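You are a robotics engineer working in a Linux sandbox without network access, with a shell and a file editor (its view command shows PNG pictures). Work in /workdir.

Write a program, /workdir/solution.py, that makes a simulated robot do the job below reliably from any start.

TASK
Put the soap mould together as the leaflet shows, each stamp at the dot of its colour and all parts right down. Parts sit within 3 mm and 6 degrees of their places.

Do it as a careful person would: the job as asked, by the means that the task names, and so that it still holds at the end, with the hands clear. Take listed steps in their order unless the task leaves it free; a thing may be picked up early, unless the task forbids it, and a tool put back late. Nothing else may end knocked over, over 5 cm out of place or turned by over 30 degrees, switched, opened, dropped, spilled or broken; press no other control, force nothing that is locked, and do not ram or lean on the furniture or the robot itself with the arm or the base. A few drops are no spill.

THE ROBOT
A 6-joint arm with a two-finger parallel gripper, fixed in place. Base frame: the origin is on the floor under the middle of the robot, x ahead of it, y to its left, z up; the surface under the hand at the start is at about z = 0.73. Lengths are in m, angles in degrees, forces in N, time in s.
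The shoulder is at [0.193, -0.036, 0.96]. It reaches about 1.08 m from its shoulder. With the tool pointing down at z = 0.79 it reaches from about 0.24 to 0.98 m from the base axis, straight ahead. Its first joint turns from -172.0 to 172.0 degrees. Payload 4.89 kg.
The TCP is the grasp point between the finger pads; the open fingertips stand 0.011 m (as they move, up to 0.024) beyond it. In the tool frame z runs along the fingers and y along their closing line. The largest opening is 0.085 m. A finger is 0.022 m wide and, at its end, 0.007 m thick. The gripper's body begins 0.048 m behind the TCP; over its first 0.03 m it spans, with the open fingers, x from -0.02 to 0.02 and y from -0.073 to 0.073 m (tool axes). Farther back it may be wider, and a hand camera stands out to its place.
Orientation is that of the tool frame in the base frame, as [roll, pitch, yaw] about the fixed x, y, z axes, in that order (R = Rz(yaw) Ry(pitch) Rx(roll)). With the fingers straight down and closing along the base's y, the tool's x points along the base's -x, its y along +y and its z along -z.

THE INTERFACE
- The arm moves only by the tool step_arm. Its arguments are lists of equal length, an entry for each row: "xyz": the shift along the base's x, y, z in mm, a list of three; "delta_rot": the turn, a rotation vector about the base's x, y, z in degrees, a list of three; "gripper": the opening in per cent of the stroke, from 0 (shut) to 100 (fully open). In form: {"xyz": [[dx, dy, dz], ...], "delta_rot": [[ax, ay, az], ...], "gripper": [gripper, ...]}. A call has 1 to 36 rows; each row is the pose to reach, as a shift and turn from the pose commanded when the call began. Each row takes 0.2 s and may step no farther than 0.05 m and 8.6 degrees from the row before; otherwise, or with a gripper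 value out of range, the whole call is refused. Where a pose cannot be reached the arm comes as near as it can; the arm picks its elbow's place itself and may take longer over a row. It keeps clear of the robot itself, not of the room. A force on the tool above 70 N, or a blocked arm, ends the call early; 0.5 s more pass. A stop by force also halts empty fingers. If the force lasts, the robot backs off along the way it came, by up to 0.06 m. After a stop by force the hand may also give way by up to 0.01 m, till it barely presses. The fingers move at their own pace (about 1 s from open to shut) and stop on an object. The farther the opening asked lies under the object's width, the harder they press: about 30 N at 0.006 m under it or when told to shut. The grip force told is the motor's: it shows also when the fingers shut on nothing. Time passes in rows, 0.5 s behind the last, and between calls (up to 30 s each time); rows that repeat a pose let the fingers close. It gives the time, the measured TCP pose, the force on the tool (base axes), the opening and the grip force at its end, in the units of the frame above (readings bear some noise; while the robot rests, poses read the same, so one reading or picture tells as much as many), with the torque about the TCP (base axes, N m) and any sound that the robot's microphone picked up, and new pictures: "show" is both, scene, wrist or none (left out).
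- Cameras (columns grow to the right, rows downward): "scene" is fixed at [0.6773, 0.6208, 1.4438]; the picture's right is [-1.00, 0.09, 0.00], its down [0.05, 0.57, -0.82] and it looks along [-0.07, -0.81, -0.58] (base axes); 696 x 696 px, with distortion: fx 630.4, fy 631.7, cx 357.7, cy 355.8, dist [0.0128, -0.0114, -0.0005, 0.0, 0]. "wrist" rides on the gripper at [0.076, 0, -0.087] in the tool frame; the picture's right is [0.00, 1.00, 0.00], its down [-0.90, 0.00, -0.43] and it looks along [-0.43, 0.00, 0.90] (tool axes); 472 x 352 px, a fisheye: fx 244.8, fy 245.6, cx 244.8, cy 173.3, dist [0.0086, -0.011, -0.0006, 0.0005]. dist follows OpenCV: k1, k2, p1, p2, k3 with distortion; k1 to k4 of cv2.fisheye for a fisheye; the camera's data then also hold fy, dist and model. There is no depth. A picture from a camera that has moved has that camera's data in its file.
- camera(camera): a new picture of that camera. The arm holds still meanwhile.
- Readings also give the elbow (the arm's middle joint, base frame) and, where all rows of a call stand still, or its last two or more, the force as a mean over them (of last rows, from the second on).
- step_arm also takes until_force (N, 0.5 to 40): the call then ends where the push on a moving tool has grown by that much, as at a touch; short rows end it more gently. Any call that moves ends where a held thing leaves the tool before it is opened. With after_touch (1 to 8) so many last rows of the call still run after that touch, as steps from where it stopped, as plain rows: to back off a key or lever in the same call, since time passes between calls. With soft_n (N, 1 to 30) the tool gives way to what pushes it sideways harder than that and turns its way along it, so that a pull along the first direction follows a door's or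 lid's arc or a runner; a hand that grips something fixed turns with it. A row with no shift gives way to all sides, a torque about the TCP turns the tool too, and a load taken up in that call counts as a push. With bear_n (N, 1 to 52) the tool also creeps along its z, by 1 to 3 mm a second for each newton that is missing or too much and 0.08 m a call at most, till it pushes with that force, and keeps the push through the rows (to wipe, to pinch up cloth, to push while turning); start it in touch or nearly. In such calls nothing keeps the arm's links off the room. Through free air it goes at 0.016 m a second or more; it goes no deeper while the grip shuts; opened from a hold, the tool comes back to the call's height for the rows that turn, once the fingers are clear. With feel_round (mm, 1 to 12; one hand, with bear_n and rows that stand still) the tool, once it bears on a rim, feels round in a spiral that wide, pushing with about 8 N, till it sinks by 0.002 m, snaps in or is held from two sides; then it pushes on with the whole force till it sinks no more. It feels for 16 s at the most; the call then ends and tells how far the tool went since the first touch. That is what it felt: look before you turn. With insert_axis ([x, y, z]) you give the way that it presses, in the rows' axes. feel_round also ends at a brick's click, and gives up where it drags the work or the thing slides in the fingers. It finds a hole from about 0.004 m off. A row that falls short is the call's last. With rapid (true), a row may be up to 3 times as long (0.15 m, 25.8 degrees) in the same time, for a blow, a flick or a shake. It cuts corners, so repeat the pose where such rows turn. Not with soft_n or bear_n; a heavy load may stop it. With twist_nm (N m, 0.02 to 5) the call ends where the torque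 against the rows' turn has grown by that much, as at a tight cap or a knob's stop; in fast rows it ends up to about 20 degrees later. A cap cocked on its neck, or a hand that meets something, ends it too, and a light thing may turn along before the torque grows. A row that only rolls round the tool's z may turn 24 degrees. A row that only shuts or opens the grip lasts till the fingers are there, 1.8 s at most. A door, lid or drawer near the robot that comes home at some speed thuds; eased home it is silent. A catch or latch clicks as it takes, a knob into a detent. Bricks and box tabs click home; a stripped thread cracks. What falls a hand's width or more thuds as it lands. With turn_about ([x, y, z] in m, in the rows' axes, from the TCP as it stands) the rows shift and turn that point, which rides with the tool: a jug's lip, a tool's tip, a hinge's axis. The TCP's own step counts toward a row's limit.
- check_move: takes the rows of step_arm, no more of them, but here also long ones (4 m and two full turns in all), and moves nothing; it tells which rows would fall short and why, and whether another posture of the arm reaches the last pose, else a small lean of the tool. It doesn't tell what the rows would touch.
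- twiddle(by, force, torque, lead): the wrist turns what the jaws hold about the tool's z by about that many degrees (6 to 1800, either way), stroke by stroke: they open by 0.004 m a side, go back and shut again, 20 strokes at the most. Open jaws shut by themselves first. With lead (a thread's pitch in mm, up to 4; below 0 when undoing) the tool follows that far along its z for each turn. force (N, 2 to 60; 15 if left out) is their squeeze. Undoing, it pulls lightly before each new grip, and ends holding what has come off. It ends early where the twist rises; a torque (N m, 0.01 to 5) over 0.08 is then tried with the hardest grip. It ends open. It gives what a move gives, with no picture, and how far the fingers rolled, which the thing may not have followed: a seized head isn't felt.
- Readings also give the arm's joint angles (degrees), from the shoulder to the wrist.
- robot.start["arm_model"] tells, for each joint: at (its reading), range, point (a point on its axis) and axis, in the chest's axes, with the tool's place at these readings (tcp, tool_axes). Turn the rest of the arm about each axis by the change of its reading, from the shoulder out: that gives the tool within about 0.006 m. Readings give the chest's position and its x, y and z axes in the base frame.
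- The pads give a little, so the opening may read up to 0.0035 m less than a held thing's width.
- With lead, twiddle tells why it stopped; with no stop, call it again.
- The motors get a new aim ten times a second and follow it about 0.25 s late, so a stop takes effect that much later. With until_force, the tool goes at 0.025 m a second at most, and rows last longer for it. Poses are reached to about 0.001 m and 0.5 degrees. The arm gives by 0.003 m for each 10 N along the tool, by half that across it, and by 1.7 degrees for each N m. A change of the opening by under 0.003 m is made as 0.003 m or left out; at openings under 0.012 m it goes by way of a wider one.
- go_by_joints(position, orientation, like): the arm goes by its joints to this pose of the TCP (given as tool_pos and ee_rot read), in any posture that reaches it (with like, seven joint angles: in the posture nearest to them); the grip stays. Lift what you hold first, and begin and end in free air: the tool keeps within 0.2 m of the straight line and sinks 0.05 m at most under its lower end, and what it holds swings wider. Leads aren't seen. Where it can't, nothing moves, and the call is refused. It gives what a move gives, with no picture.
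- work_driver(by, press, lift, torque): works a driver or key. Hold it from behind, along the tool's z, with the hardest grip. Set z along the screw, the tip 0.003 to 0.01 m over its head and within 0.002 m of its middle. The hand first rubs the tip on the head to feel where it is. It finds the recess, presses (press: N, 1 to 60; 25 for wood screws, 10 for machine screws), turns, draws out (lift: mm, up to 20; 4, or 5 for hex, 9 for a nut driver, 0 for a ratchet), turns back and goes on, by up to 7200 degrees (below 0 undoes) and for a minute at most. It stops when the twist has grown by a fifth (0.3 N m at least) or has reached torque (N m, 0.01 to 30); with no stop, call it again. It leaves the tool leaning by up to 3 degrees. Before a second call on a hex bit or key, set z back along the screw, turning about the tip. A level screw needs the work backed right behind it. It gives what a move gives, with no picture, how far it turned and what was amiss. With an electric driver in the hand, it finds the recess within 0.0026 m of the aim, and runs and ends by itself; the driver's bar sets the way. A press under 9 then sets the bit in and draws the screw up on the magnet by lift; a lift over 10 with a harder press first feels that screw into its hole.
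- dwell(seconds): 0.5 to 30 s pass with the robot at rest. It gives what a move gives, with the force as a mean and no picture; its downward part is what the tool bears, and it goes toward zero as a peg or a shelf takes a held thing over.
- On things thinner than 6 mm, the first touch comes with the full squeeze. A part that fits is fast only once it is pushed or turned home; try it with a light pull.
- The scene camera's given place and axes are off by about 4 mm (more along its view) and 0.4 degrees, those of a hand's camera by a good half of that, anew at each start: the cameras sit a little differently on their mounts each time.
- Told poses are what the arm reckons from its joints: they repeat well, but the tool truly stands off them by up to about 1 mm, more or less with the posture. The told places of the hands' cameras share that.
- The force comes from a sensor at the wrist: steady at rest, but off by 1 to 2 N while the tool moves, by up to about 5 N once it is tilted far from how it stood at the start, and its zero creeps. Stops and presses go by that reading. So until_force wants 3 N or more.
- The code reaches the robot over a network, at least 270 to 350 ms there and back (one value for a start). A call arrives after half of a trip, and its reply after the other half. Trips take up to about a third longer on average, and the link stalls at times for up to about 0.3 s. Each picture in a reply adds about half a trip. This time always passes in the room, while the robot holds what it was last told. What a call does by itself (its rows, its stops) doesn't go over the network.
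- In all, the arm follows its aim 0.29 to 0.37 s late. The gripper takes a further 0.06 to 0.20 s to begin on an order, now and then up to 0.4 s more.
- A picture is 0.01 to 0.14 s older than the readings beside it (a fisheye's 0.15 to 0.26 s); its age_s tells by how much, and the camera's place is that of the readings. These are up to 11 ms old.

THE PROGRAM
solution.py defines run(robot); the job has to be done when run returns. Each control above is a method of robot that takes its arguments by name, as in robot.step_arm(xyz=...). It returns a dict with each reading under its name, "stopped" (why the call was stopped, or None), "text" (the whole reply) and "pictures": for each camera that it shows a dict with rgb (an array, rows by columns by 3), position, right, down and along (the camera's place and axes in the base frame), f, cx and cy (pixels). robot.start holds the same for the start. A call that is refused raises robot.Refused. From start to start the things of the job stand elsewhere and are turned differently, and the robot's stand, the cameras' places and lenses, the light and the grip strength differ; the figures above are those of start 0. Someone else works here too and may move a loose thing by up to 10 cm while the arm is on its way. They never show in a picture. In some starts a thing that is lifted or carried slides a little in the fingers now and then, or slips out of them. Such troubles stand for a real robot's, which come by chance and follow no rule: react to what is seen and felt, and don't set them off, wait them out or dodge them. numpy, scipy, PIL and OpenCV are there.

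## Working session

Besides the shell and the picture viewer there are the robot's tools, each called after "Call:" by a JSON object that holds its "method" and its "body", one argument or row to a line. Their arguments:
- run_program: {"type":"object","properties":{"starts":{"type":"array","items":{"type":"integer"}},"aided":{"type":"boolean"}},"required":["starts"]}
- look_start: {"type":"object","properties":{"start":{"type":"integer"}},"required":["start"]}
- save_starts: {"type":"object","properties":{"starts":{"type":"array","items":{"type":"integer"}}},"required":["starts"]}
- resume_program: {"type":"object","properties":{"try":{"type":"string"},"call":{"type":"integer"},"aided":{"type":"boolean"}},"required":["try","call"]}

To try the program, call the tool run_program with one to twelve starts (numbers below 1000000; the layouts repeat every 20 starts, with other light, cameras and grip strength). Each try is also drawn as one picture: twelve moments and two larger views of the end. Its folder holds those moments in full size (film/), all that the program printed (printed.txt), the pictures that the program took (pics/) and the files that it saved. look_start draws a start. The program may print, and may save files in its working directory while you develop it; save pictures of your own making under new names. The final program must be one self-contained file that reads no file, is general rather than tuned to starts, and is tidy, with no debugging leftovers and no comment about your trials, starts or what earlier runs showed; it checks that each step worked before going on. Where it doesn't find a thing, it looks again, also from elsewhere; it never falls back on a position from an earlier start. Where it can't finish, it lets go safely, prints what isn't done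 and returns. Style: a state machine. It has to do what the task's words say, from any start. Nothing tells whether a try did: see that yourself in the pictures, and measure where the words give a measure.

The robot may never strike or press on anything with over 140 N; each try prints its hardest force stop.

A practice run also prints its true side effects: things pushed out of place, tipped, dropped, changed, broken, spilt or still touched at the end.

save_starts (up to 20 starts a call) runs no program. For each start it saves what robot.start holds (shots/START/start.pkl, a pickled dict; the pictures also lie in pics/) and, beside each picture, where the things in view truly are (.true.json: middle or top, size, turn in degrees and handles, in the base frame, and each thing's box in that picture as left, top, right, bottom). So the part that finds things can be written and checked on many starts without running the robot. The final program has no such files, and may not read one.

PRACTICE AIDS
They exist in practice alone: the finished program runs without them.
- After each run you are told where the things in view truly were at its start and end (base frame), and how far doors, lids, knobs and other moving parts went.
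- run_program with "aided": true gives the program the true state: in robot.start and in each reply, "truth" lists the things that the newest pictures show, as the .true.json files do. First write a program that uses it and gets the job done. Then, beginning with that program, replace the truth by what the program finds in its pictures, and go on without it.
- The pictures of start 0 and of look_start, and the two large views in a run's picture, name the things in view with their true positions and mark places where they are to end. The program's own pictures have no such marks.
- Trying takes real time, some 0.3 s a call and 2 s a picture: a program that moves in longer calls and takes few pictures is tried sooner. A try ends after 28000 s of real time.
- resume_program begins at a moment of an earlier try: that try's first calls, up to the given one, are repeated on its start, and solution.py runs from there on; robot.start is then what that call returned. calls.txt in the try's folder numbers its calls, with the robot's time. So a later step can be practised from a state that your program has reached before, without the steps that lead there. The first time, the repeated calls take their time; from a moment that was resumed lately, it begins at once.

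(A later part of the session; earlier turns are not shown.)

View /workdir/dev/a.png

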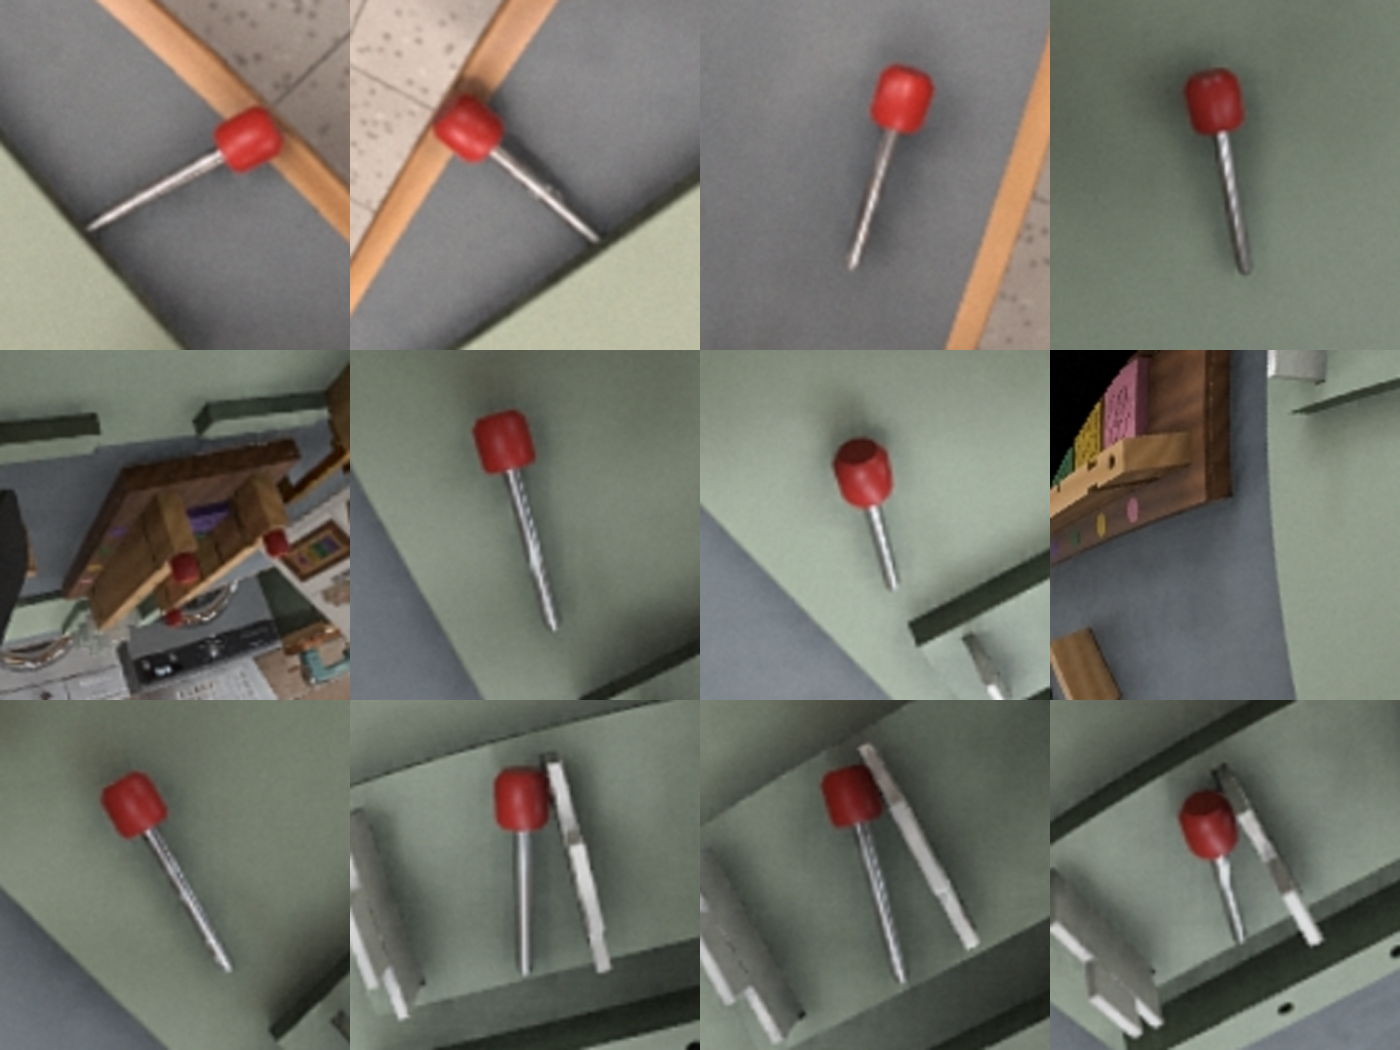

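```bash
cd /workdir; wc -l src/*.py dev/*.py
```

```text
    96 src/a_geometry.py
   169 src/b_shapes.py
   288 src/c_sight.py
   194 src/d_arm.py
    99 src/e_kit.py
   235 src/f_find.py
   312 src/g_plan.py
   435 src/h_job.py
    33 dev/base.py
     7 dev/build.py
    41 dev/colours.py
    50 dev/data.py
     7 dev/ed.py
    39 dev/exp1.py
    77 dev/fake.py
    27 dev/geo.py
    43 dev/hook.py
     5 dev/lib.py
    83 dev/logs.py
    84 dev/meas.py
     7 dev/mklay.py
    10 dev/mont.py
    31 dev/restore.py
    53 dev/shape0.py
    24 dev/t1.py
    27 dev/t2.py
    24 dev/t_find.py
     4 dev/t_plan.py
  2504 total
```

```bash
cd /workdir; cat src/h_job.py
```

```text
# ---------------------------------------------------------------- the job

GUARD = 6.0                 # N: a push that ends a careful move
PRESS = 14.0                # N: the push that brings a part home
SEATED = (1.8, 3.5)         # mm, degrees: what counts as sitting in its seat
MOST_SETBACKS, MOST_IN_A_ROW = 45, 14
BED_COLOURS = ("bed", "wood", *STAMP_COLOURS)
RIGHT_THERE = (1, 1, 1, 1.5, 1.5, 1.5)
IN_A_RACK = (1, 1, 0.1, 0.5, 0.5, 1)
ABOUT_THERE = (3, 3, 3, 5, 5, 5)


class Setback(Exception):
    """A step did not work out."""


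class Job:
    """The state machine. Each state is a method that does one step, checks it and returns the next state."""

    def __init__(self, robot):
        self.robot, self.arm, self.camera = robot, Arm(robot), Camera()
        self.sample = View(robot.start["pictures"]["wrist"], self.arm.tool, 85, self.camera)
        self.eye = inverse(self.arm.tool) @ self.sample.pose
        self.random = np.random.default_rng(0)
        self.bed = self.table = self.frame = None
        self.boards, self.loose, self.seats = [], [], []
        self.part = self.move = None        # the part in work and its planned transfer
        self.views = []                     # the latest views of it
        self.held = self.trace = None       # the part in the hand, in the tool frame, and its edges as last seen
        self.setbacks = self.in_a_row = self.misses = 0

    def run(self):
        state = self.find_bed
        while state:
            try:
                state = state()
            except (Setback, self.robot.Refused) as trouble:
                print(f"{state.__name__}: {trouble}")
                self.setbacks, self.in_a_row = self.setbacks + 1, self.in_a_row + 1
                hopeful = self.setbacks < MOST_SETBACKS and self.in_a_row < MOST_IN_A_ROW
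                state = self.recover if hopeful else self.give_up

    # ------------------------------------------------ what is known

    @property
    def mould(self):
        return [self.bed] + [seat.part for seat in self.seats if seat.part] if self.bed else []

    @property
    def others(self):
        """Everything on the table but the part in work."""
        return [thing for thing in self.mould + self.boards + self.loose if thing is not self.part]

    @property
    def hand(self):
        return Hand(self.arm.opening, self.held)

    @property
    def load(self):
        """The held part where it is now."""
        return self.held.at(self.arm.tool @ self.held.pose)

    def space(self, *more):
        return Space(self.arm.model, self.table, self.others + list(more))

    def open_seats(self, part=None):
        """The empty seats of the leaflet's current step that the part fits."""
        empty = [seat for seat in self.seats if not seat.part]
        return [seat for seat in empty if seat.step == empty[0].step
                and (part is None or part.is_a(seat.shape, seat.colour))]

    def planner(self):
        return Planner(self.space(), self.bed, self.open_seats(self.part), 0.7 * self.in_a_row, self.random)

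    def tool_for(self, place, height=0.0):
        """The tool pose that holds the part so high over a place."""
        return moved(place, UP * height) @ inverse(self.held.pose)

    def height_over(self, place):
        return (self.load.centre - self.held.at(place).centre)[2]

    # ------------------------------------------------ moving

    def expect(self, arrived, trouble):
        """Raises a setback if the held part is gone or a move ended early."""
        self.check_grip()
        if not arrived:
            raise Setback(f"{trouble} ({self.arm.stopped or 'out of reach'})")

    def check_grip(self):
        if self.held and self.arm.opening < (self.move.width + self.arm.jaws) / 2:
            self.held = None
            raise Setback(f"the {self.part.name} slipped out of the fingers")

    def rise(self, floor=OVERHEAD):
        """Lifts the hand till all of it and its load are above the floor."""
        tool = self.arm.tool
        lift = floor - self.hand.least(lowest, tool[None])[0]
        if lift > 1:
            self.expect(self.arm.go(self.space().raised(tool, tool[2, 3] + lift), step=25), "stopped while rising")

    def travel(self, goal):
        """Goes to the goal over everything, and feels its way down where it ends among things."""
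        lying = [self.part] if self.part and not self.held else []
        path = self.space(*lying).route(self.arm.tool, goal, self.hand)
        if path is None:
            raise Setback("no free way")
        high = np.flatnonzero(self.hand.least(lowest, path) > OVERHEAD - 14)
        split = high[-1] + 1 if len(high) else 0
        self.expect(self.arm.follow(path[:split]), "stopped on the way")
        self.expect(self.arm.run(path[split:], until_force=GUARD), "touched something on the way down")

    def open_hand(self):
        if self.arm.jaws < 85 and not self.held:
            self.rise()
            self.arm.set_jaws(85)

    def let_go(self, play):
        self.part.pose, self.held = self.load.pose, None
        self.arm.set_jaws(self.move.width + play)
        self.expect(self.arm.go(self.arm.tool @ shift(z=-APPROACH), step=12), "stopped while drawing back")

    # ------------------------------------------------ looking

    def look(self):
        picture = self.robot.camera(camera="wrist")["pictures"]["wrist"]
        return View(picture, self.arm.tool, self.arm.opening, self.camera)

    def outlooks(self, space, points, aims, distance):
        self.open_hand()
        outlooks = Outlooks(space, self.hand, self.sample, self.eye, points, aims, distance, self.random)
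        if not len(outlooks.tools):
            raise Setback("no place to look from")
        return outlooks

    def look_from(self, tool):
        self.travel(tool)
        view = self.look()
        if self.held:
            view.leave_out(self.load)
        return view

    def look_at(self, thing, distance=185, spins=(None, None)):
        """Views of a thing from different sides."""
        skin = apply(thing.pose, thing.shape.skin)
        points = self.random.choice(skin[skin[:, 2] >= np.median(skin[:, 2])], 24)
        space = Space(self.arm.model, self.table, [other for other in self.others if other is not thing])
        outlooks = self.outlooks(space, points, [points.mean(0)], distance)
        return [self.look_from(outlooks.pick(self.arm.tool, spin)) for spin in spins]

    def look_round(self, count):
        """Views that together cover the table."""
        points = apply(self.frame, grid(box(1300, (-300, 260), 20), 45))
        if self.table:
            points = points[self.table.read(self.table.inside, points) > 0]
        outlooks = self.outlooks(self.space(), points, apply(self.frame, grid(box(1200, (-250, 150), 0), 100)), 330)
        tools = [outlooks.pick(self.arm.tool, 0) for _ in range(count)]
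        tools.sort(key=lambda tool: apply(inverse(self.frame), tool[:3, 3])[0])
        if gap_between(tools[0], self.arm.tool)[0] > gap_between(tools[-1], self.arm.tool)[0]:
            tools.reverse()
        return [self.look_from(tool) for tool in tools]

    def follow_bed(self, views, others, slack=LEVEL):
        """Refines the place of the bed with all that sits on it; says whether the views bear it out."""
        if not views:
            return False
        group = [thing.at(thing.pose) for thing in self.mould]
        align(group, views, others, (8, *NEAR), slack)
        shares, counts = np.array([edge_share(thing, views, [*others, *(t for t in group if t is not thing)])
                                   for thing in group]).T
        if DEBUG: print('   bed', round(shares @ counts / max(counts.sum(), 1), 2), round(counts.sum()), (to_twist(inverse(self.bed.pose) @ group[0].pose) * [1, 1, 1, 57, 57, 57])[[0, 1, 5]])
        if shares @ counts < max(0.42 * counts.sum(), 40):
            return False
        for thing, refined in zip(self.mould, group):
            thing.pose = refined.pose
        return True

    def refind_bed(self, views):
        """Looks for a bed that has been moved, with all that sits on it."""
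        place = flat_places(BED, BED_COLOURS, views, Plan(self.bed.pose, 720, 600, 4))[0][1]
        place = min((place @ half for half in HALF_TURNS), key=lambda p: gap_between(p, self.bed.pose)[1])
        motion = place @ inverse(self.bed.pose)
        for thing in self.mould:
            thing.pose = motion @ thing.pose
        return self.follow_bed(views_of(self.bed, views), [])

    def follow_part(self):
        """Makes sure with a new view that the part in work lies where it did, and refines its pose."""
        self.views.append(self.look())
        if confirmed(self.part, self.views[-1:], self.others, RIGHT_THERE) is None:
            raise Setback(f"the {self.part.name} is not where it was")
        align([self.part], self.views, self.others, (3, 2, 1.5), RIGHT_THERE)

    def follow_hold(self):
        """Takes a view and finds out from it whether the held part has slid in the fingers, and how far."""
        view, tool = self.look(), self.arm.tool
        pads = tool @ shift(z=tip_reach(self.move.width) - 6)
        still = Thing(self.trace, self.held.colour, self.load.pose)
        align([still], [view], (), (3, 2, 1.5), (0.03, 0.4, 0.03, 0.5, 0.03, 0.5), pads)
        best, worth = still, edge_share(still, [view], ())[0] + 0.15
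        if DEBUG: print('   held', round(worth - .15, 2), round(edge_share(still, [view], ())[1]), (to_twist(inverse(pads) @ still.pose @ inverse(self.load.pose) @ pads) * [1, 1, 1, 57, 57, 57])[[1, 3, 5]])
        for drop, pitch in itertools.product((0, 6), (0, -10, 10)) if worth < 0.75 else ():
            slid = still.at(moved(pads, -UP * drop) @ turn("y", pitch) @ inverse(pads) @ self.load.pose)
            align([slid], [view], (), FAR_TO_NEAR, (5, 0.3, 5, 0.5, 8, 0.5), pads)
            if (share := edge_share(slid, [view], ())[0]) > worth:
                best, worth = slid, share
        if DEBUG and best is not still: print('   SLID', round(worth, 2), to_twist(inverse(pads) @ best.pose @ inverse(self.load.pose) @ pads) * [1, 1, 1, 57, 57, 57])
        self.held.pose = inverse(tool) @ best.pose
        return view

    def check_seats(self, views):
        """Takes the parts off the list that the views show not to sit in their seats."""
        for seat in self.seats:
            if not seat.part:
                continue
            others, near = [thing for thing in self.mould if thing is not seat.part], views_of(seat.part, views)
            seen = confirmed(seat.part, near, others, RIGHT_THERE)
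            shares = [view.colour_share(seat.part, others) for view in near]
            missing = sum(n for _, n in shares) > 60 and sum(n * (share - 0.4) for share, n in shares) < 0
            if DEBUG and (not seen or np.any(np.array(seat.misfit(seen, self.bed)) > (1.2, 2))): print('   seat', seat.name, seen and np.array(seat.misfit(seen, self.bed)), round(sum(s * n for s, n in shares) / max(1, sum(n for s, n in shares)), 2))
            if missing or seen and np.any(np.array(seat.misfit(seen, self.bed)) > (2.6, 5)):
                print(f"the {seat.name} does not sit right")
                seat.part = None

    # ------------------------------------------------ states

    def find_bed(self):
        self.bed = None
        for bearing in np.roll((-45, 0, -85, 45, 90), -self.in_a_row):
            around = turn("z", bearing)
            view = self.look_from(around @ shift(520, 0, 1080) @ turn("y", -22) @ DOWN)
            score, place = flat_places(BED, BED_COLOURS, [view], Plan(around @ shift(700, 0, TABLE_Z), 900, 1200, 6))[0]
            if DEBUG: print('   bed', round(score, 2))
            if score > 0.55:
                self.bed = Thing(BED, "bed", place)
                return self.calibrate
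        raise Setback("the mould bed is not in sight")

    def calibrate(self):
        """Learns the camera's colour cast and its place on its mount from the bed, and reads the dots."""
        bed = self.bed
        self.frame = max((bed.pose @ half for half in HALF_TURNS), key=lambda p: p[:2, 1] @ p[:2, 3])
        views = self.look_at(bed, 230, spins=(-100, 0, 100))
        beside = apply(self.frame, np.vstack([grid(box(280, y, 0), 6) for y in ((-170, -85), (85, 120))]))
        self.camera.balance(np.median(np.vstack([view.colours(beside) for view in views]), 0))
        self.camera.mount = np.eye(4)
        bed.pose = flat_places(BED, BED_COLOURS, views, Plan(self.frame, 600, 420, 3))[0][1]
        align([bed], views, (), (12, 8, 6, 5, 4, 3, 3, 2, 2, 1.5, 1.5), LEVEL, calibrate=True)
        bed.pose = max((bed.pose @ half for half in HALF_TURNS), key=lambda p: read_dots(bed.at(p), views))
        align([bed], views, (), (2, 1.5, 1.5), LEVEL, calibrate=True)
        likeness, dots = read_dots(bed, views)
        if DEBUG: print('   cal', np.array([credit(bed, [view], ()) for view in views]), round(likeness, 2), to_twist(self.camera.mount)[:3], self.camera.grey)
        if min(credit(bed, [view], ()) for view in views) < 0.4 or likeness < 0.8:
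            raise Setback("the bed is not seen clearly")
        self.seats = leaflet(dots)
        return self.survey

    def survey(self):
        """Finds the bed, the boards and all loose parts anew."""
        self.part = self.part if self.held else None
        views = self.look_round(12 if self.table is None else 10)
        self.table = self.table or Table(self.frame, views)
        if not self.follow_bed(views_of(self.bed, views), []) and not self.refind_bed(views):
            raise Setback("the bed is not seen clearly")
        earlier = self.others
        self.check_seats(views)
        self.boards, self.loose = find_boards(views, self.table, self.mould), [self.part] if self.held else []
        guesses = [(Thing(shape, colour, board.pose @ place), IN_A_RACK) for shape, colour, place in RACK_PLACES
                   for board in self.boards if board.shape is STAMP_BOARD]
        guesses += [(thing, ABOUT_THERE) for thing in earlier]
        search = Search(views, self.table, self.random)
        for shape, colour, count in KIT:
            expected = [guess for guess in guesses if guess[0].is_a(shape, colour)]
            while sum(thing.is_a(shape, colour) for thing in self.mould + self.loose) < count:
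                if expected:
                    thing, slack = expected.pop(0)
                    found = confirmed(thing, views, self.others, slack)
                elif not (found := search.find(shape, colour, self.others)):
                    break
                self.loose += [found] if found else []
        if DEBUG: print('   found', len(self.boards), len(self.mould) - 1 + len(self.loose))
        return self.carry if self.held else self.choose

    def choose(self):
        """Takes up the part of the leaflet's current step that is easiest, or else one that lies on the mould."""
        if not self.open_seats():
            return self.final_check
        wanted = [part for part in self.loose if self.open_seats(part)]
        if not wanted:
            raise Setback(f"no {self.open_seats()[0].name} is in sight")
        costs = []
        for part in wanted:
            self.part = part
            move = self.planner().plan(part)
            on_mould = np.all(abs(apply(inverse(self.bed.pose), part.centre)[:2]) < BED.size[:2] / 2)
            costs.append(move.cost - 100 * on_mould if move else np.inf)
        if DEBUG: print('   costs', np.array(costs))
        self.part = wanted[np.argmin(costs)]
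        return self.inspect

    def inspect(self):
        """Measures the part from near by and plans its transfer."""
        part = self.part
        self.views = self.look_at(part)
        align([part], self.views, self.others, (8, 6, *NEAR), (3, 3, 3, 4, 4, 4))
        if part.shape is STAMP:
            part.pose = best_twin(part, self.views, self.others).pose
        worth = credit(part, self.views, self.others)
        if DEBUG: print('   inspect', round(worth, 2), part.centre.round(1), part.pose[2, :3])
        if worth < 0.3:
            raise Setback(f"the {part.name} is not where it was")
        self.move = self.planner().plan(part)
        if not self.move:
            raise Setback(f"no way to take the {part.name}")
        if DEBUG: print('   plan', round(self.move.cost, 1), 'seat' if self.move.seat else 'table', 'lean', np.degrees(np.arccos(-(np.array([part.pose, self.move.target]) @ self.move.grasp)[:, 2, 2].clip(-1, 1))).round())
        return self.pick

    def pick(self):
        part, move, arm = self.part, self.move, self.arm
        self.rise()
        arm.set_jaws(move.opening)
        self.travel(part.pose @ move.grasp @ shift(z=-APPROACH))
        self.follow_part()
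        grasp = part.pose @ move.grasp
        lined_up = grasp @ shift(z=5 - APPROACH)
        arm.run([*straight(arm.tool, lined_up, 10), *straight(lined_up, grasp, 5)], until_force=GUARD)
        self.expect(gap_between(arm.tool, grasp)[0] < 2.5, "the fingers did not get there")
        self.follow_part()
        self.trace = traced(part, self.views[-1], self.others)
        missed = to_twist(inverse(arm.tool) @ part.pose @ move.grasp)
        arm.set_jaws(move.width - 8)
        if DEBUG: print('   grip', move.width, round(arm.opening, 1), missed * [1, 1, 1, 57, 57, 57])
        if abs(arm.opening - move.width + 0.5) > 2.5:
            arm.set_jaws(move.opening)
            raise Setback(f"the fingers did not close on the {part.name}")
        self.held, self.misses = part.at(from_twist(missed * (1, 0, 1, 0, 1, 0)) @ inverse(move.grasp)), 0
        return self.lift

    def lift(self):
        racked = self.part.shape in (PIN, DIVIDER) and self.part.pose[2, 2] > 0.9
        way = self.part.pose[:3, 2] * 35 if racked else UP * 18
        self.expect(self.arm.go(moved(self.arm.tool, way), step=5, until_force=20), "the part does not come up")
        self.rise()
        return self.carry

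    def carry(self):
        """Checks how the part sits in the fingers and brings it over the place where it goes."""
        view = self.follow_hold()
        self.trace = traced(self.load, view, ())
        move, planner = self.move, self.planner()
        grasps = [Grasps(inverse(self.held.pose)[None], np.zeros(1), move.width, move.opening)]
        if self.in_a_row or planner.puts(self.part, grasps, move.target[None], 6, 20)[0] is None:
            move = planner.plan(self.part, grasps, least_stops=int(self.misses >= 3))
            if not move:
                raise Setback("no place to put the part down")
            self.move = move
        if not move.seat:
            return self.set_down
        self.travel(self.tool_for(move.target, KINDS[self.part.shape].entry + 30))
        return self.insert

    def set_down(self):
        """Stands the part on the table, to be taken anew."""
        target = self.move.target
        self.travel(self.tool_for(target, 20))
        self.follow_hold()
        self.expect(self.arm.go(self.tool_for(target, 10), step=5, until_force=GUARD), "the place is not free")
        self.arm.go(self.tool_for(target, -3), step=1.5, until_force=4)
        if DEBUG: print('   down', round(self.height_over(target), 2))
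        self.expect(self.height_over(target) < 5, "the place is not free")
        self.let_go(16)
        return self.inspect

    def insert(self):
        """Lines the part up with its seat by sight and pushes it home."""
        seat, entry, arm = self.move.seat, KINDS[self.part.shape].entry, self.arm
        for height in (entry + 7, entry + 4):
            if not self.follow_bed([self.follow_hold()], [self.load], (5, 5, 0.001, 0.001, 0.001, 3)):
                raise Setback("the bed is not where it was")
            target = seat.nearest(self.load, self.bed)
            self.expect(arm.go(self.tool_for(target, height), step=5, until_force=GUARD), "the way down is not free")
        arm.go(self.tool_for(target, -2.5), step=3, until_force=PRESS)
        self.check_grip()
        if DEBUG: print('   in', to_twist(inverse(target) @ self.load.pose) * [1, 1, 1, 57, 57, 57])
        if self.height_over(target) > 1:
            arm.feel_in(3 + min(self.misses, 3), PRESS)
            self.check_grip()
            if DEBUG: print('   FELT', to_twist(inverse(target) @ self.load.pose) * [1, 1, 1, 57, 57, 57])
        if self.height_over(target) > 3.2:
            self.misses += 1
            raise Setback(f"the {seat.name} stopped {self.height_over(target):.0f} mm short of its seat")
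        self.let_go(6)
        return self.verify

    def verify(self):
        part, seat = self.part, self.move.seat
        views = [self.look(), *self.look_at(part, spins=(None,))]
        self.follow_bed(views, [part], (2, 2, 0.001, 0.001, 0.001, 1))
        seen = confirmed(part, views, self.others, RIGHT_THERE)
        if DEBUG: print('   verify', seen and np.array(seat.misfit(seen, self.bed)), round(credit(seen or part, views, self.others), 2))
        if not seen or np.any(np.array(seat.misfit(seen, self.bed)) > SEATED):
            raise Setback(f"the {seat.name} does not sit right")
        part.pose = seat.nearest(part, self.bed)
        self.loose.remove(part)
        seat.part, self.part, self.in_a_row = part, None, 0
        return self.choose

    def final_check(self):
        self.part = None
        views = self.look_at(self.bed, 250, spins=(None,) * 4)
        if not self.follow_bed(views, []):
            raise Setback("the bed is not where it was")
        self.check_seats(views)
        if self.open_seats():
            raise Setback("the mould is not complete")
        self.rise(OVERHEAD + 80)
        print("The mould is put together.")
        return None

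    def recover(self):
        """Gets the hand clear after a setback and takes up the work again."""
        self.rise()
        if self.held and self.in_a_row == 1:
            return self.carry
        return self.survey if self.seats else self.find_bed

    def give_up(self):
        print("Not done:", ", ".join(seat.name for seat in self.seats if not seat.part) or "the whole mould")
        return None


def run(robot):
    Job(robot).run()
```

```bash
cd /workdir; cat src/a_geometry.py src/b_shapes.py
```

```text
"""Puts the soap mould together as its leaflet shows.

The hand camera is calibrated on the mould bed. Every thing is found by its colour and then
placed exactly by fitting the edges of its shape. A state machine takes the parts in the
leaflet's order, turns over or fetches those that cannot be taken as they lie, lines each one up
with its seat by sight, lowers it under a force guard and checks it before going on.

Lengths are in mm. A pose is a 4 x 4 matrix.
"""
import copy
import functools
import itertools
from dataclasses import dataclass

import cv2
import numpy as np
from scipy import ndimage
from scipy.spatial import cKDTree
from scipy.spatial.transform import Rotation

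UP = np.array([0.0, 0.0, 1.0])
inverse = np.linalg.inv


# ---------------------------------------------------------------- poses

def pose(position=(0, 0, 0), rotation=np.eye(3)):
    matrix = np.eye(4)
    matrix[:3, :3] = rotation
    matrix[:3, 3] = position
    return matrix


def shift(x=0.0, y=0.0, z=0.0):
    return pose((x, y, z))


def turn(axis, degrees):
    """A turn about the x, y or z axis."""
    return pose(rotation=Rotation.from_euler(axis, degrees, degrees=True).as_matrix())


def apply(matrix, points):
    return np.asarray(points) @ matrix[:3, :3].T + matrix[:3, 3]


def from_twist(twist):
    """The pose of a shift and a rotation vector."""
    return pose(twist[:3], cv2.Rodrigues(np.array(twist[3:], float))[0])


def to_twist(matrix):
    return np.r_[matrix[:3, 3], Rotation.from_matrix(matrix[:3, :3]).as_rotvec()]


def gap_between(first, second):
    """The distance and the angle in degrees from one pose to another."""
    cosine = (np.sum(first[:3, :3] * second[:3, :3]) - 1) / 2
    return (np.linalg.norm(first[:3, 3] - second[:3, 3]),
            np.degrees(np.arccos(np.clip(cosine, -1, 1))))


def heading(matrix):
    return np.degrees(np.arctan2(matrix[1, 0], matrix[0, 0]))


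def unit(vectors):
    return vectors / (np.linalg.norm(vectors, axis=-1, keepdims=True) + 1e-12)


def moved(matrix, offset):
    """The pose, or poses, shifted along the base axes."""
    shifted = matrix.copy()
    shifted[..., :3, 3] += offset
    return shifted


def box(x, y, z):
    """Low and high corner of a box; a single number stands for a width about zero."""
    return np.array([(-s / 2, s / 2) if np.isscalar(s) else sorted(s) for s in (x, y, z)], float).T


def corners(bounds):
    """The corners of a box or of several."""
    ends = np.array(list(itertools.product((0, 1), repeat=3)))
    return bounds[..., ends, [0, 1, 2]].reshape(-1, 3)


def transposed(matrices):
    return matrices.swapaxes(-1, -2)


def apply_each(poses, points):
    return points @ transposed(poses[:, :3, :3]) + poses[:, None, :3, 3]




# ---------------------------------------------------------------- shapes

def grid(bounds, spacing):
    """Evenly spread points in a box, half a step in from its sides."""
    counts = np.maximum(np.round((bounds[1] - bounds[0]) / spacing), 1).astype(int)
    shares = np.stack(np.meshgrid(*[(np.arange(n) + 0.5) / n for n in counts], indexing="ij"), -1)
    return bounds[0] + shares.reshape(-1, 3) * (bounds[1] - bounds[0])


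def screened(points, eye, boxes):
    """Which points have one of the boxes between them and the eye."""
    ray = eye - points
    ray[abs(ray) < 1e-9] = 1e-9
    low, high = ((boxes[None, :, end] - points[:, None]) / ray[:, None] for end in (0, 1))
    enter, leave = np.minimum(low, high).max(2), np.maximum(low, high).min(2)
    return ((leave > np.maximum(enter, 0)) & (enter < 1)).any(1)


def circle(x, y, z, radius, spacing):
    """Points on a level circle, and their outward directions."""
    angles = np.linspace(0, 2 * np.pi, max(12, int(2 * np.pi * radius / spacing)), endpoint=False)
    radial = np.c_[np.cos(angles), np.sin(angles), 0 * angles]
    return (x, y, z) + radius * radial, radial


class Shape:
    """A solid of boxes less cuts, with rings drawn on level faces. It stands on its origin."""

    def __init__(self, solids, cuts=(), rings=(), spacing=2.5):
        self.solids, self.spacing = np.array(solids), spacing
        self.bounds = np.array([self.solids[:, 0].min(0), self.solids[:, 1].max(0)])
        self.centre, self.size = self.bounds.mean(0), self.bounds[1] - self.bounds[0]
        every = np.array(list(solids) + list(cuts))
        ticks = [np.unique(np.clip(every[:, :, a], *self.bounds[:, a])) for a in range(3)]
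        middles = np.stack(np.meshgrid(*[(t[1:] + t[:-1]) / 2 for t in ticks], indexing="ij"), -1)
        inside = np.array([np.all((middles > b[0]) & (middles < b[1]), -1) for b in every])
        cells = inside[:len(solids)].any(0) & ~inside[len(solids):].any(0)
        self.boxes = self._merge(cells, ticks)
        lines = list(self._lines(cells, ticks, spacing))
        for x, y, z, radius, side in rings:
            points, radial = circle(x, y, z, radius, spacing)
            lines.append((points, np.cross(UP, radial), side * UP, side * UP))
        self.lines = self._table(lines)
        self.skin, self.normals = self.surface(self.solids, 0.05, 2 * spacing)
        self.halo = self.surface(self.solids, 5, 2 * spacing)[0]

    @staticmethod
    def _merge(cells, ticks):
        left, boxes = cells.copy(), []
        while left.any():
            low = np.argwhere(left)[0]
            high = low + 1
            for axis in range(3):
                while high[axis] < left.shape[axis]:
                    high[axis] += 1
                    if not cells[tuple(map(slice, low, high))].all():
                        high[axis] -= 1
                        break
            left[tuple(map(slice, low, high))] = False
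            boxes.append([[t[i] for t, i in zip(ticks, end)] for end in (low, high)])
        return np.array(boxes)

    @staticmethod
    def _lines(cells, ticks, spacing):
        """The convex edges: their points, direction and the normals of both faces."""
        axes = np.eye(3)
        for axis, a, b in ((0, 1, 2), (1, 2, 0), (2, 0, 1)):
            padded = np.pad(cells, 1).transpose(axis, a, b)
            for i, j in np.ndindex(len(ticks[a]), len(ticks[b])):
                around = padded[:, i:i + 2, j:j + 2]
                convex = around.sum((1, 2)) == 1
                for start, end in np.flatnonzero(np.diff(convex.astype(int))).reshape(-1, 2):
                    ends = np.zeros((2, 3))
                    ends[:, axis] = ticks[axis][[start, end]] + (1, -1)
                    ends[:, a], ends[:, b] = ticks[a][i], ticks[b][j]
                    signs = 1 - 2 * np.argwhere(around[start + 1])[0]
                    if ends[1, axis] > ends[0, axis]:
                        yield grid(ends, spacing), axes[axis], signs[0] * axes[a], signs[1] * axes[b]

    @staticmethod
    def _table(lines):
        """Point, direction, first normal, second normal and line number of every edge sample."""
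        return [np.concatenate(column) for column in zip(*(
            [*np.broadcast_arrays(*line), np.full(len(line[0]), number)]
            for number, line in enumerate(lines)))]

    @staticmethod
    def surface(solids, grow, spacing):
        """Points on the outside of boxes that have grown by so much, and their normals."""
        grown, patches = solids + [[-grow], [grow]], []
        for solid, axis, end in itertools.product(grown, range(3), (0, 1)):
            face = solid.copy()
            face[:, axis] = solid[end, axis]
            if np.sort(face[1] - face[0])[1] > 3:
                patches.append(np.broadcast_arrays(grid(face, spacing), np.eye(3)[axis] * (2 * end - 1)))
        points, normals = np.concatenate(patches, 1)
        buried = np.all((points[:, None] > grown[:, 0] + 0.01) & (points[:, None] < grown[:, 1] - 0.01), 2).any(1)
        return points[~buried], normals[~buried]

    def lines_from(self, eye):
        return self.lines

    def edges(self, eye):
        """The edge samples that the eye sees: point, direction, outward, on the outline, line number."""
        points, along, first, second, numbers = self.lines_from(eye)
        facing = sum((np.sum(normal * (eye - points), 1) > 0) * 1 for normal in (first, second))
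        outward = first + second
        seen = np.flatnonzero(facing > 0)
        seen = seen[~screened(points[seen] + 0.03 * outward[seen], eye, self.boxes)]
        return points[seen], along[seen], outward[seen], facing[seen] == 1, numbers[seen]


class Round(Shape):
    """Cylinders (radius, bottom, top) about the z axis; the first is bare metal, the rest is coloured."""

    def __init__(self, cylinders, spacing=1.5):
        super().__init__([box(2 * r, 2 * r, (low, high)) for r, low, high in cylinders], spacing=spacing)
        self.cylinders = cylinders
        self.boxes = self.boxes * (0.7, 0.7, 1)
        coloured = self.solids[1:] * (0.71, 0.71, 1)
        self.skin, self.normals = self.surface(coloured, 0.05, 2 * spacing)
        self.halo = self.surface(coloured, 7, 2 * spacing)[0]

    def lines_from(self, eye):
        toward = unit(eye * (1, 1, 0))
        side = np.cross(UP, toward)
        lines = []
        for radius, low, high in self.cylinders:
            for sign in (1, -1):
                points = grid(box(0, 0, (low, high)), self.spacing) + sign * radius * side
                lines.append((points, UP, sign * side + toward, sign * side - toward))
            for height, normal in ((low, -UP), (high, UP)):
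                points, radial = circle(0, 0, height, radius, self.spacing)
                lines.append((points, np.cross(UP, radial), radial, normal))
        return self._table(lines)


def with_lead(x, y, top, lead=1.5):
    """A block whose bottom edges are chamfered."""
    return [box(x, y, (2, top)), box(x - 2 * lead, y - 2 * lead, (0, 2))]


POCKETS = (-72, -24, 24, 72)
SLOTS = (0, -48, 48)
BED_TOP, GROOVE_FLOOR, GROOVE_Y, HOLE_X, END_X, DOT_Y = 22, 17, 36, 124, 100, -55

BED = Shape([box(300, 130, (0, BED_TOP))],
            [box((x - 15.5, x + 15.5), 41, (GROOVE_FLOOR, BED_TOP)) for x in POCKETS]
            + [box(277, (y - 8.5, y + 8.5), (GROOVE_FLOOR, BED_TOP)) for y in (-GROOVE_Y, GROOVE_Y)],
            [(x, DOT_Y, BED_TOP, 7, 1) for x in POCKETS]
            + [(x, y, GROOVE_FLOOR, 3.5, 1) for x in (-HOLE_X, HOLE_X) for y in (-GROOVE_Y, GROOVE_Y)],
            spacing=4)
STAMP = Shape([box(42, 54, (5, 13.5))] + with_lead(30, 40, 5), spacing=2)
LONG_WALL = Shape(with_lead(276, 16, 45),
                  [box((x - 2.5, x + 2.5), (3, 8), (0, 45)) for x in SLOTS]
                  + [box((x - 6.5, x + 6.5), y, (0, 45))
                     for x in (-END_X, END_X) for y in ((3, 8), (-8, -5.5))],
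                  [(x, 0, z, 3.5, side) for x in (-HOLE_X, HOLE_X) for z, side in ((0, -1), (45, 1))],
                  spacing=3)
SHORT_WALL = Shape(with_lead(12, 65, 40), spacing=2)
DIVIDER = Shape(with_lead(4, 65, 40, lead=1) + [box(4, 24, (40, 56))], spacing=2)
YOKE = Shape([box(12, 94, (22, 32)), box(12, (42, 47), (0, 22)), box(12, (-47, -42), (0, 22))], spacing=2)
PIN = Round([(2.8, 2, 53.5), (8.4, 53.5, 68.5), (5.8, 68.5, 71)])
STAMP_BOARD = Shape([box(230, 290, (0, 12)), box(170, (10, 90), (12, 26)), box(200, (118, 142), (12, 37))],
                    spacing=6)
WALL_BOARD = Shape([box(230, 290, (0, 12))]
                   + [box((75, 95), (y - 40, y + 40), (12, 24)) for y in (-70, 70)], spacing=6)
```

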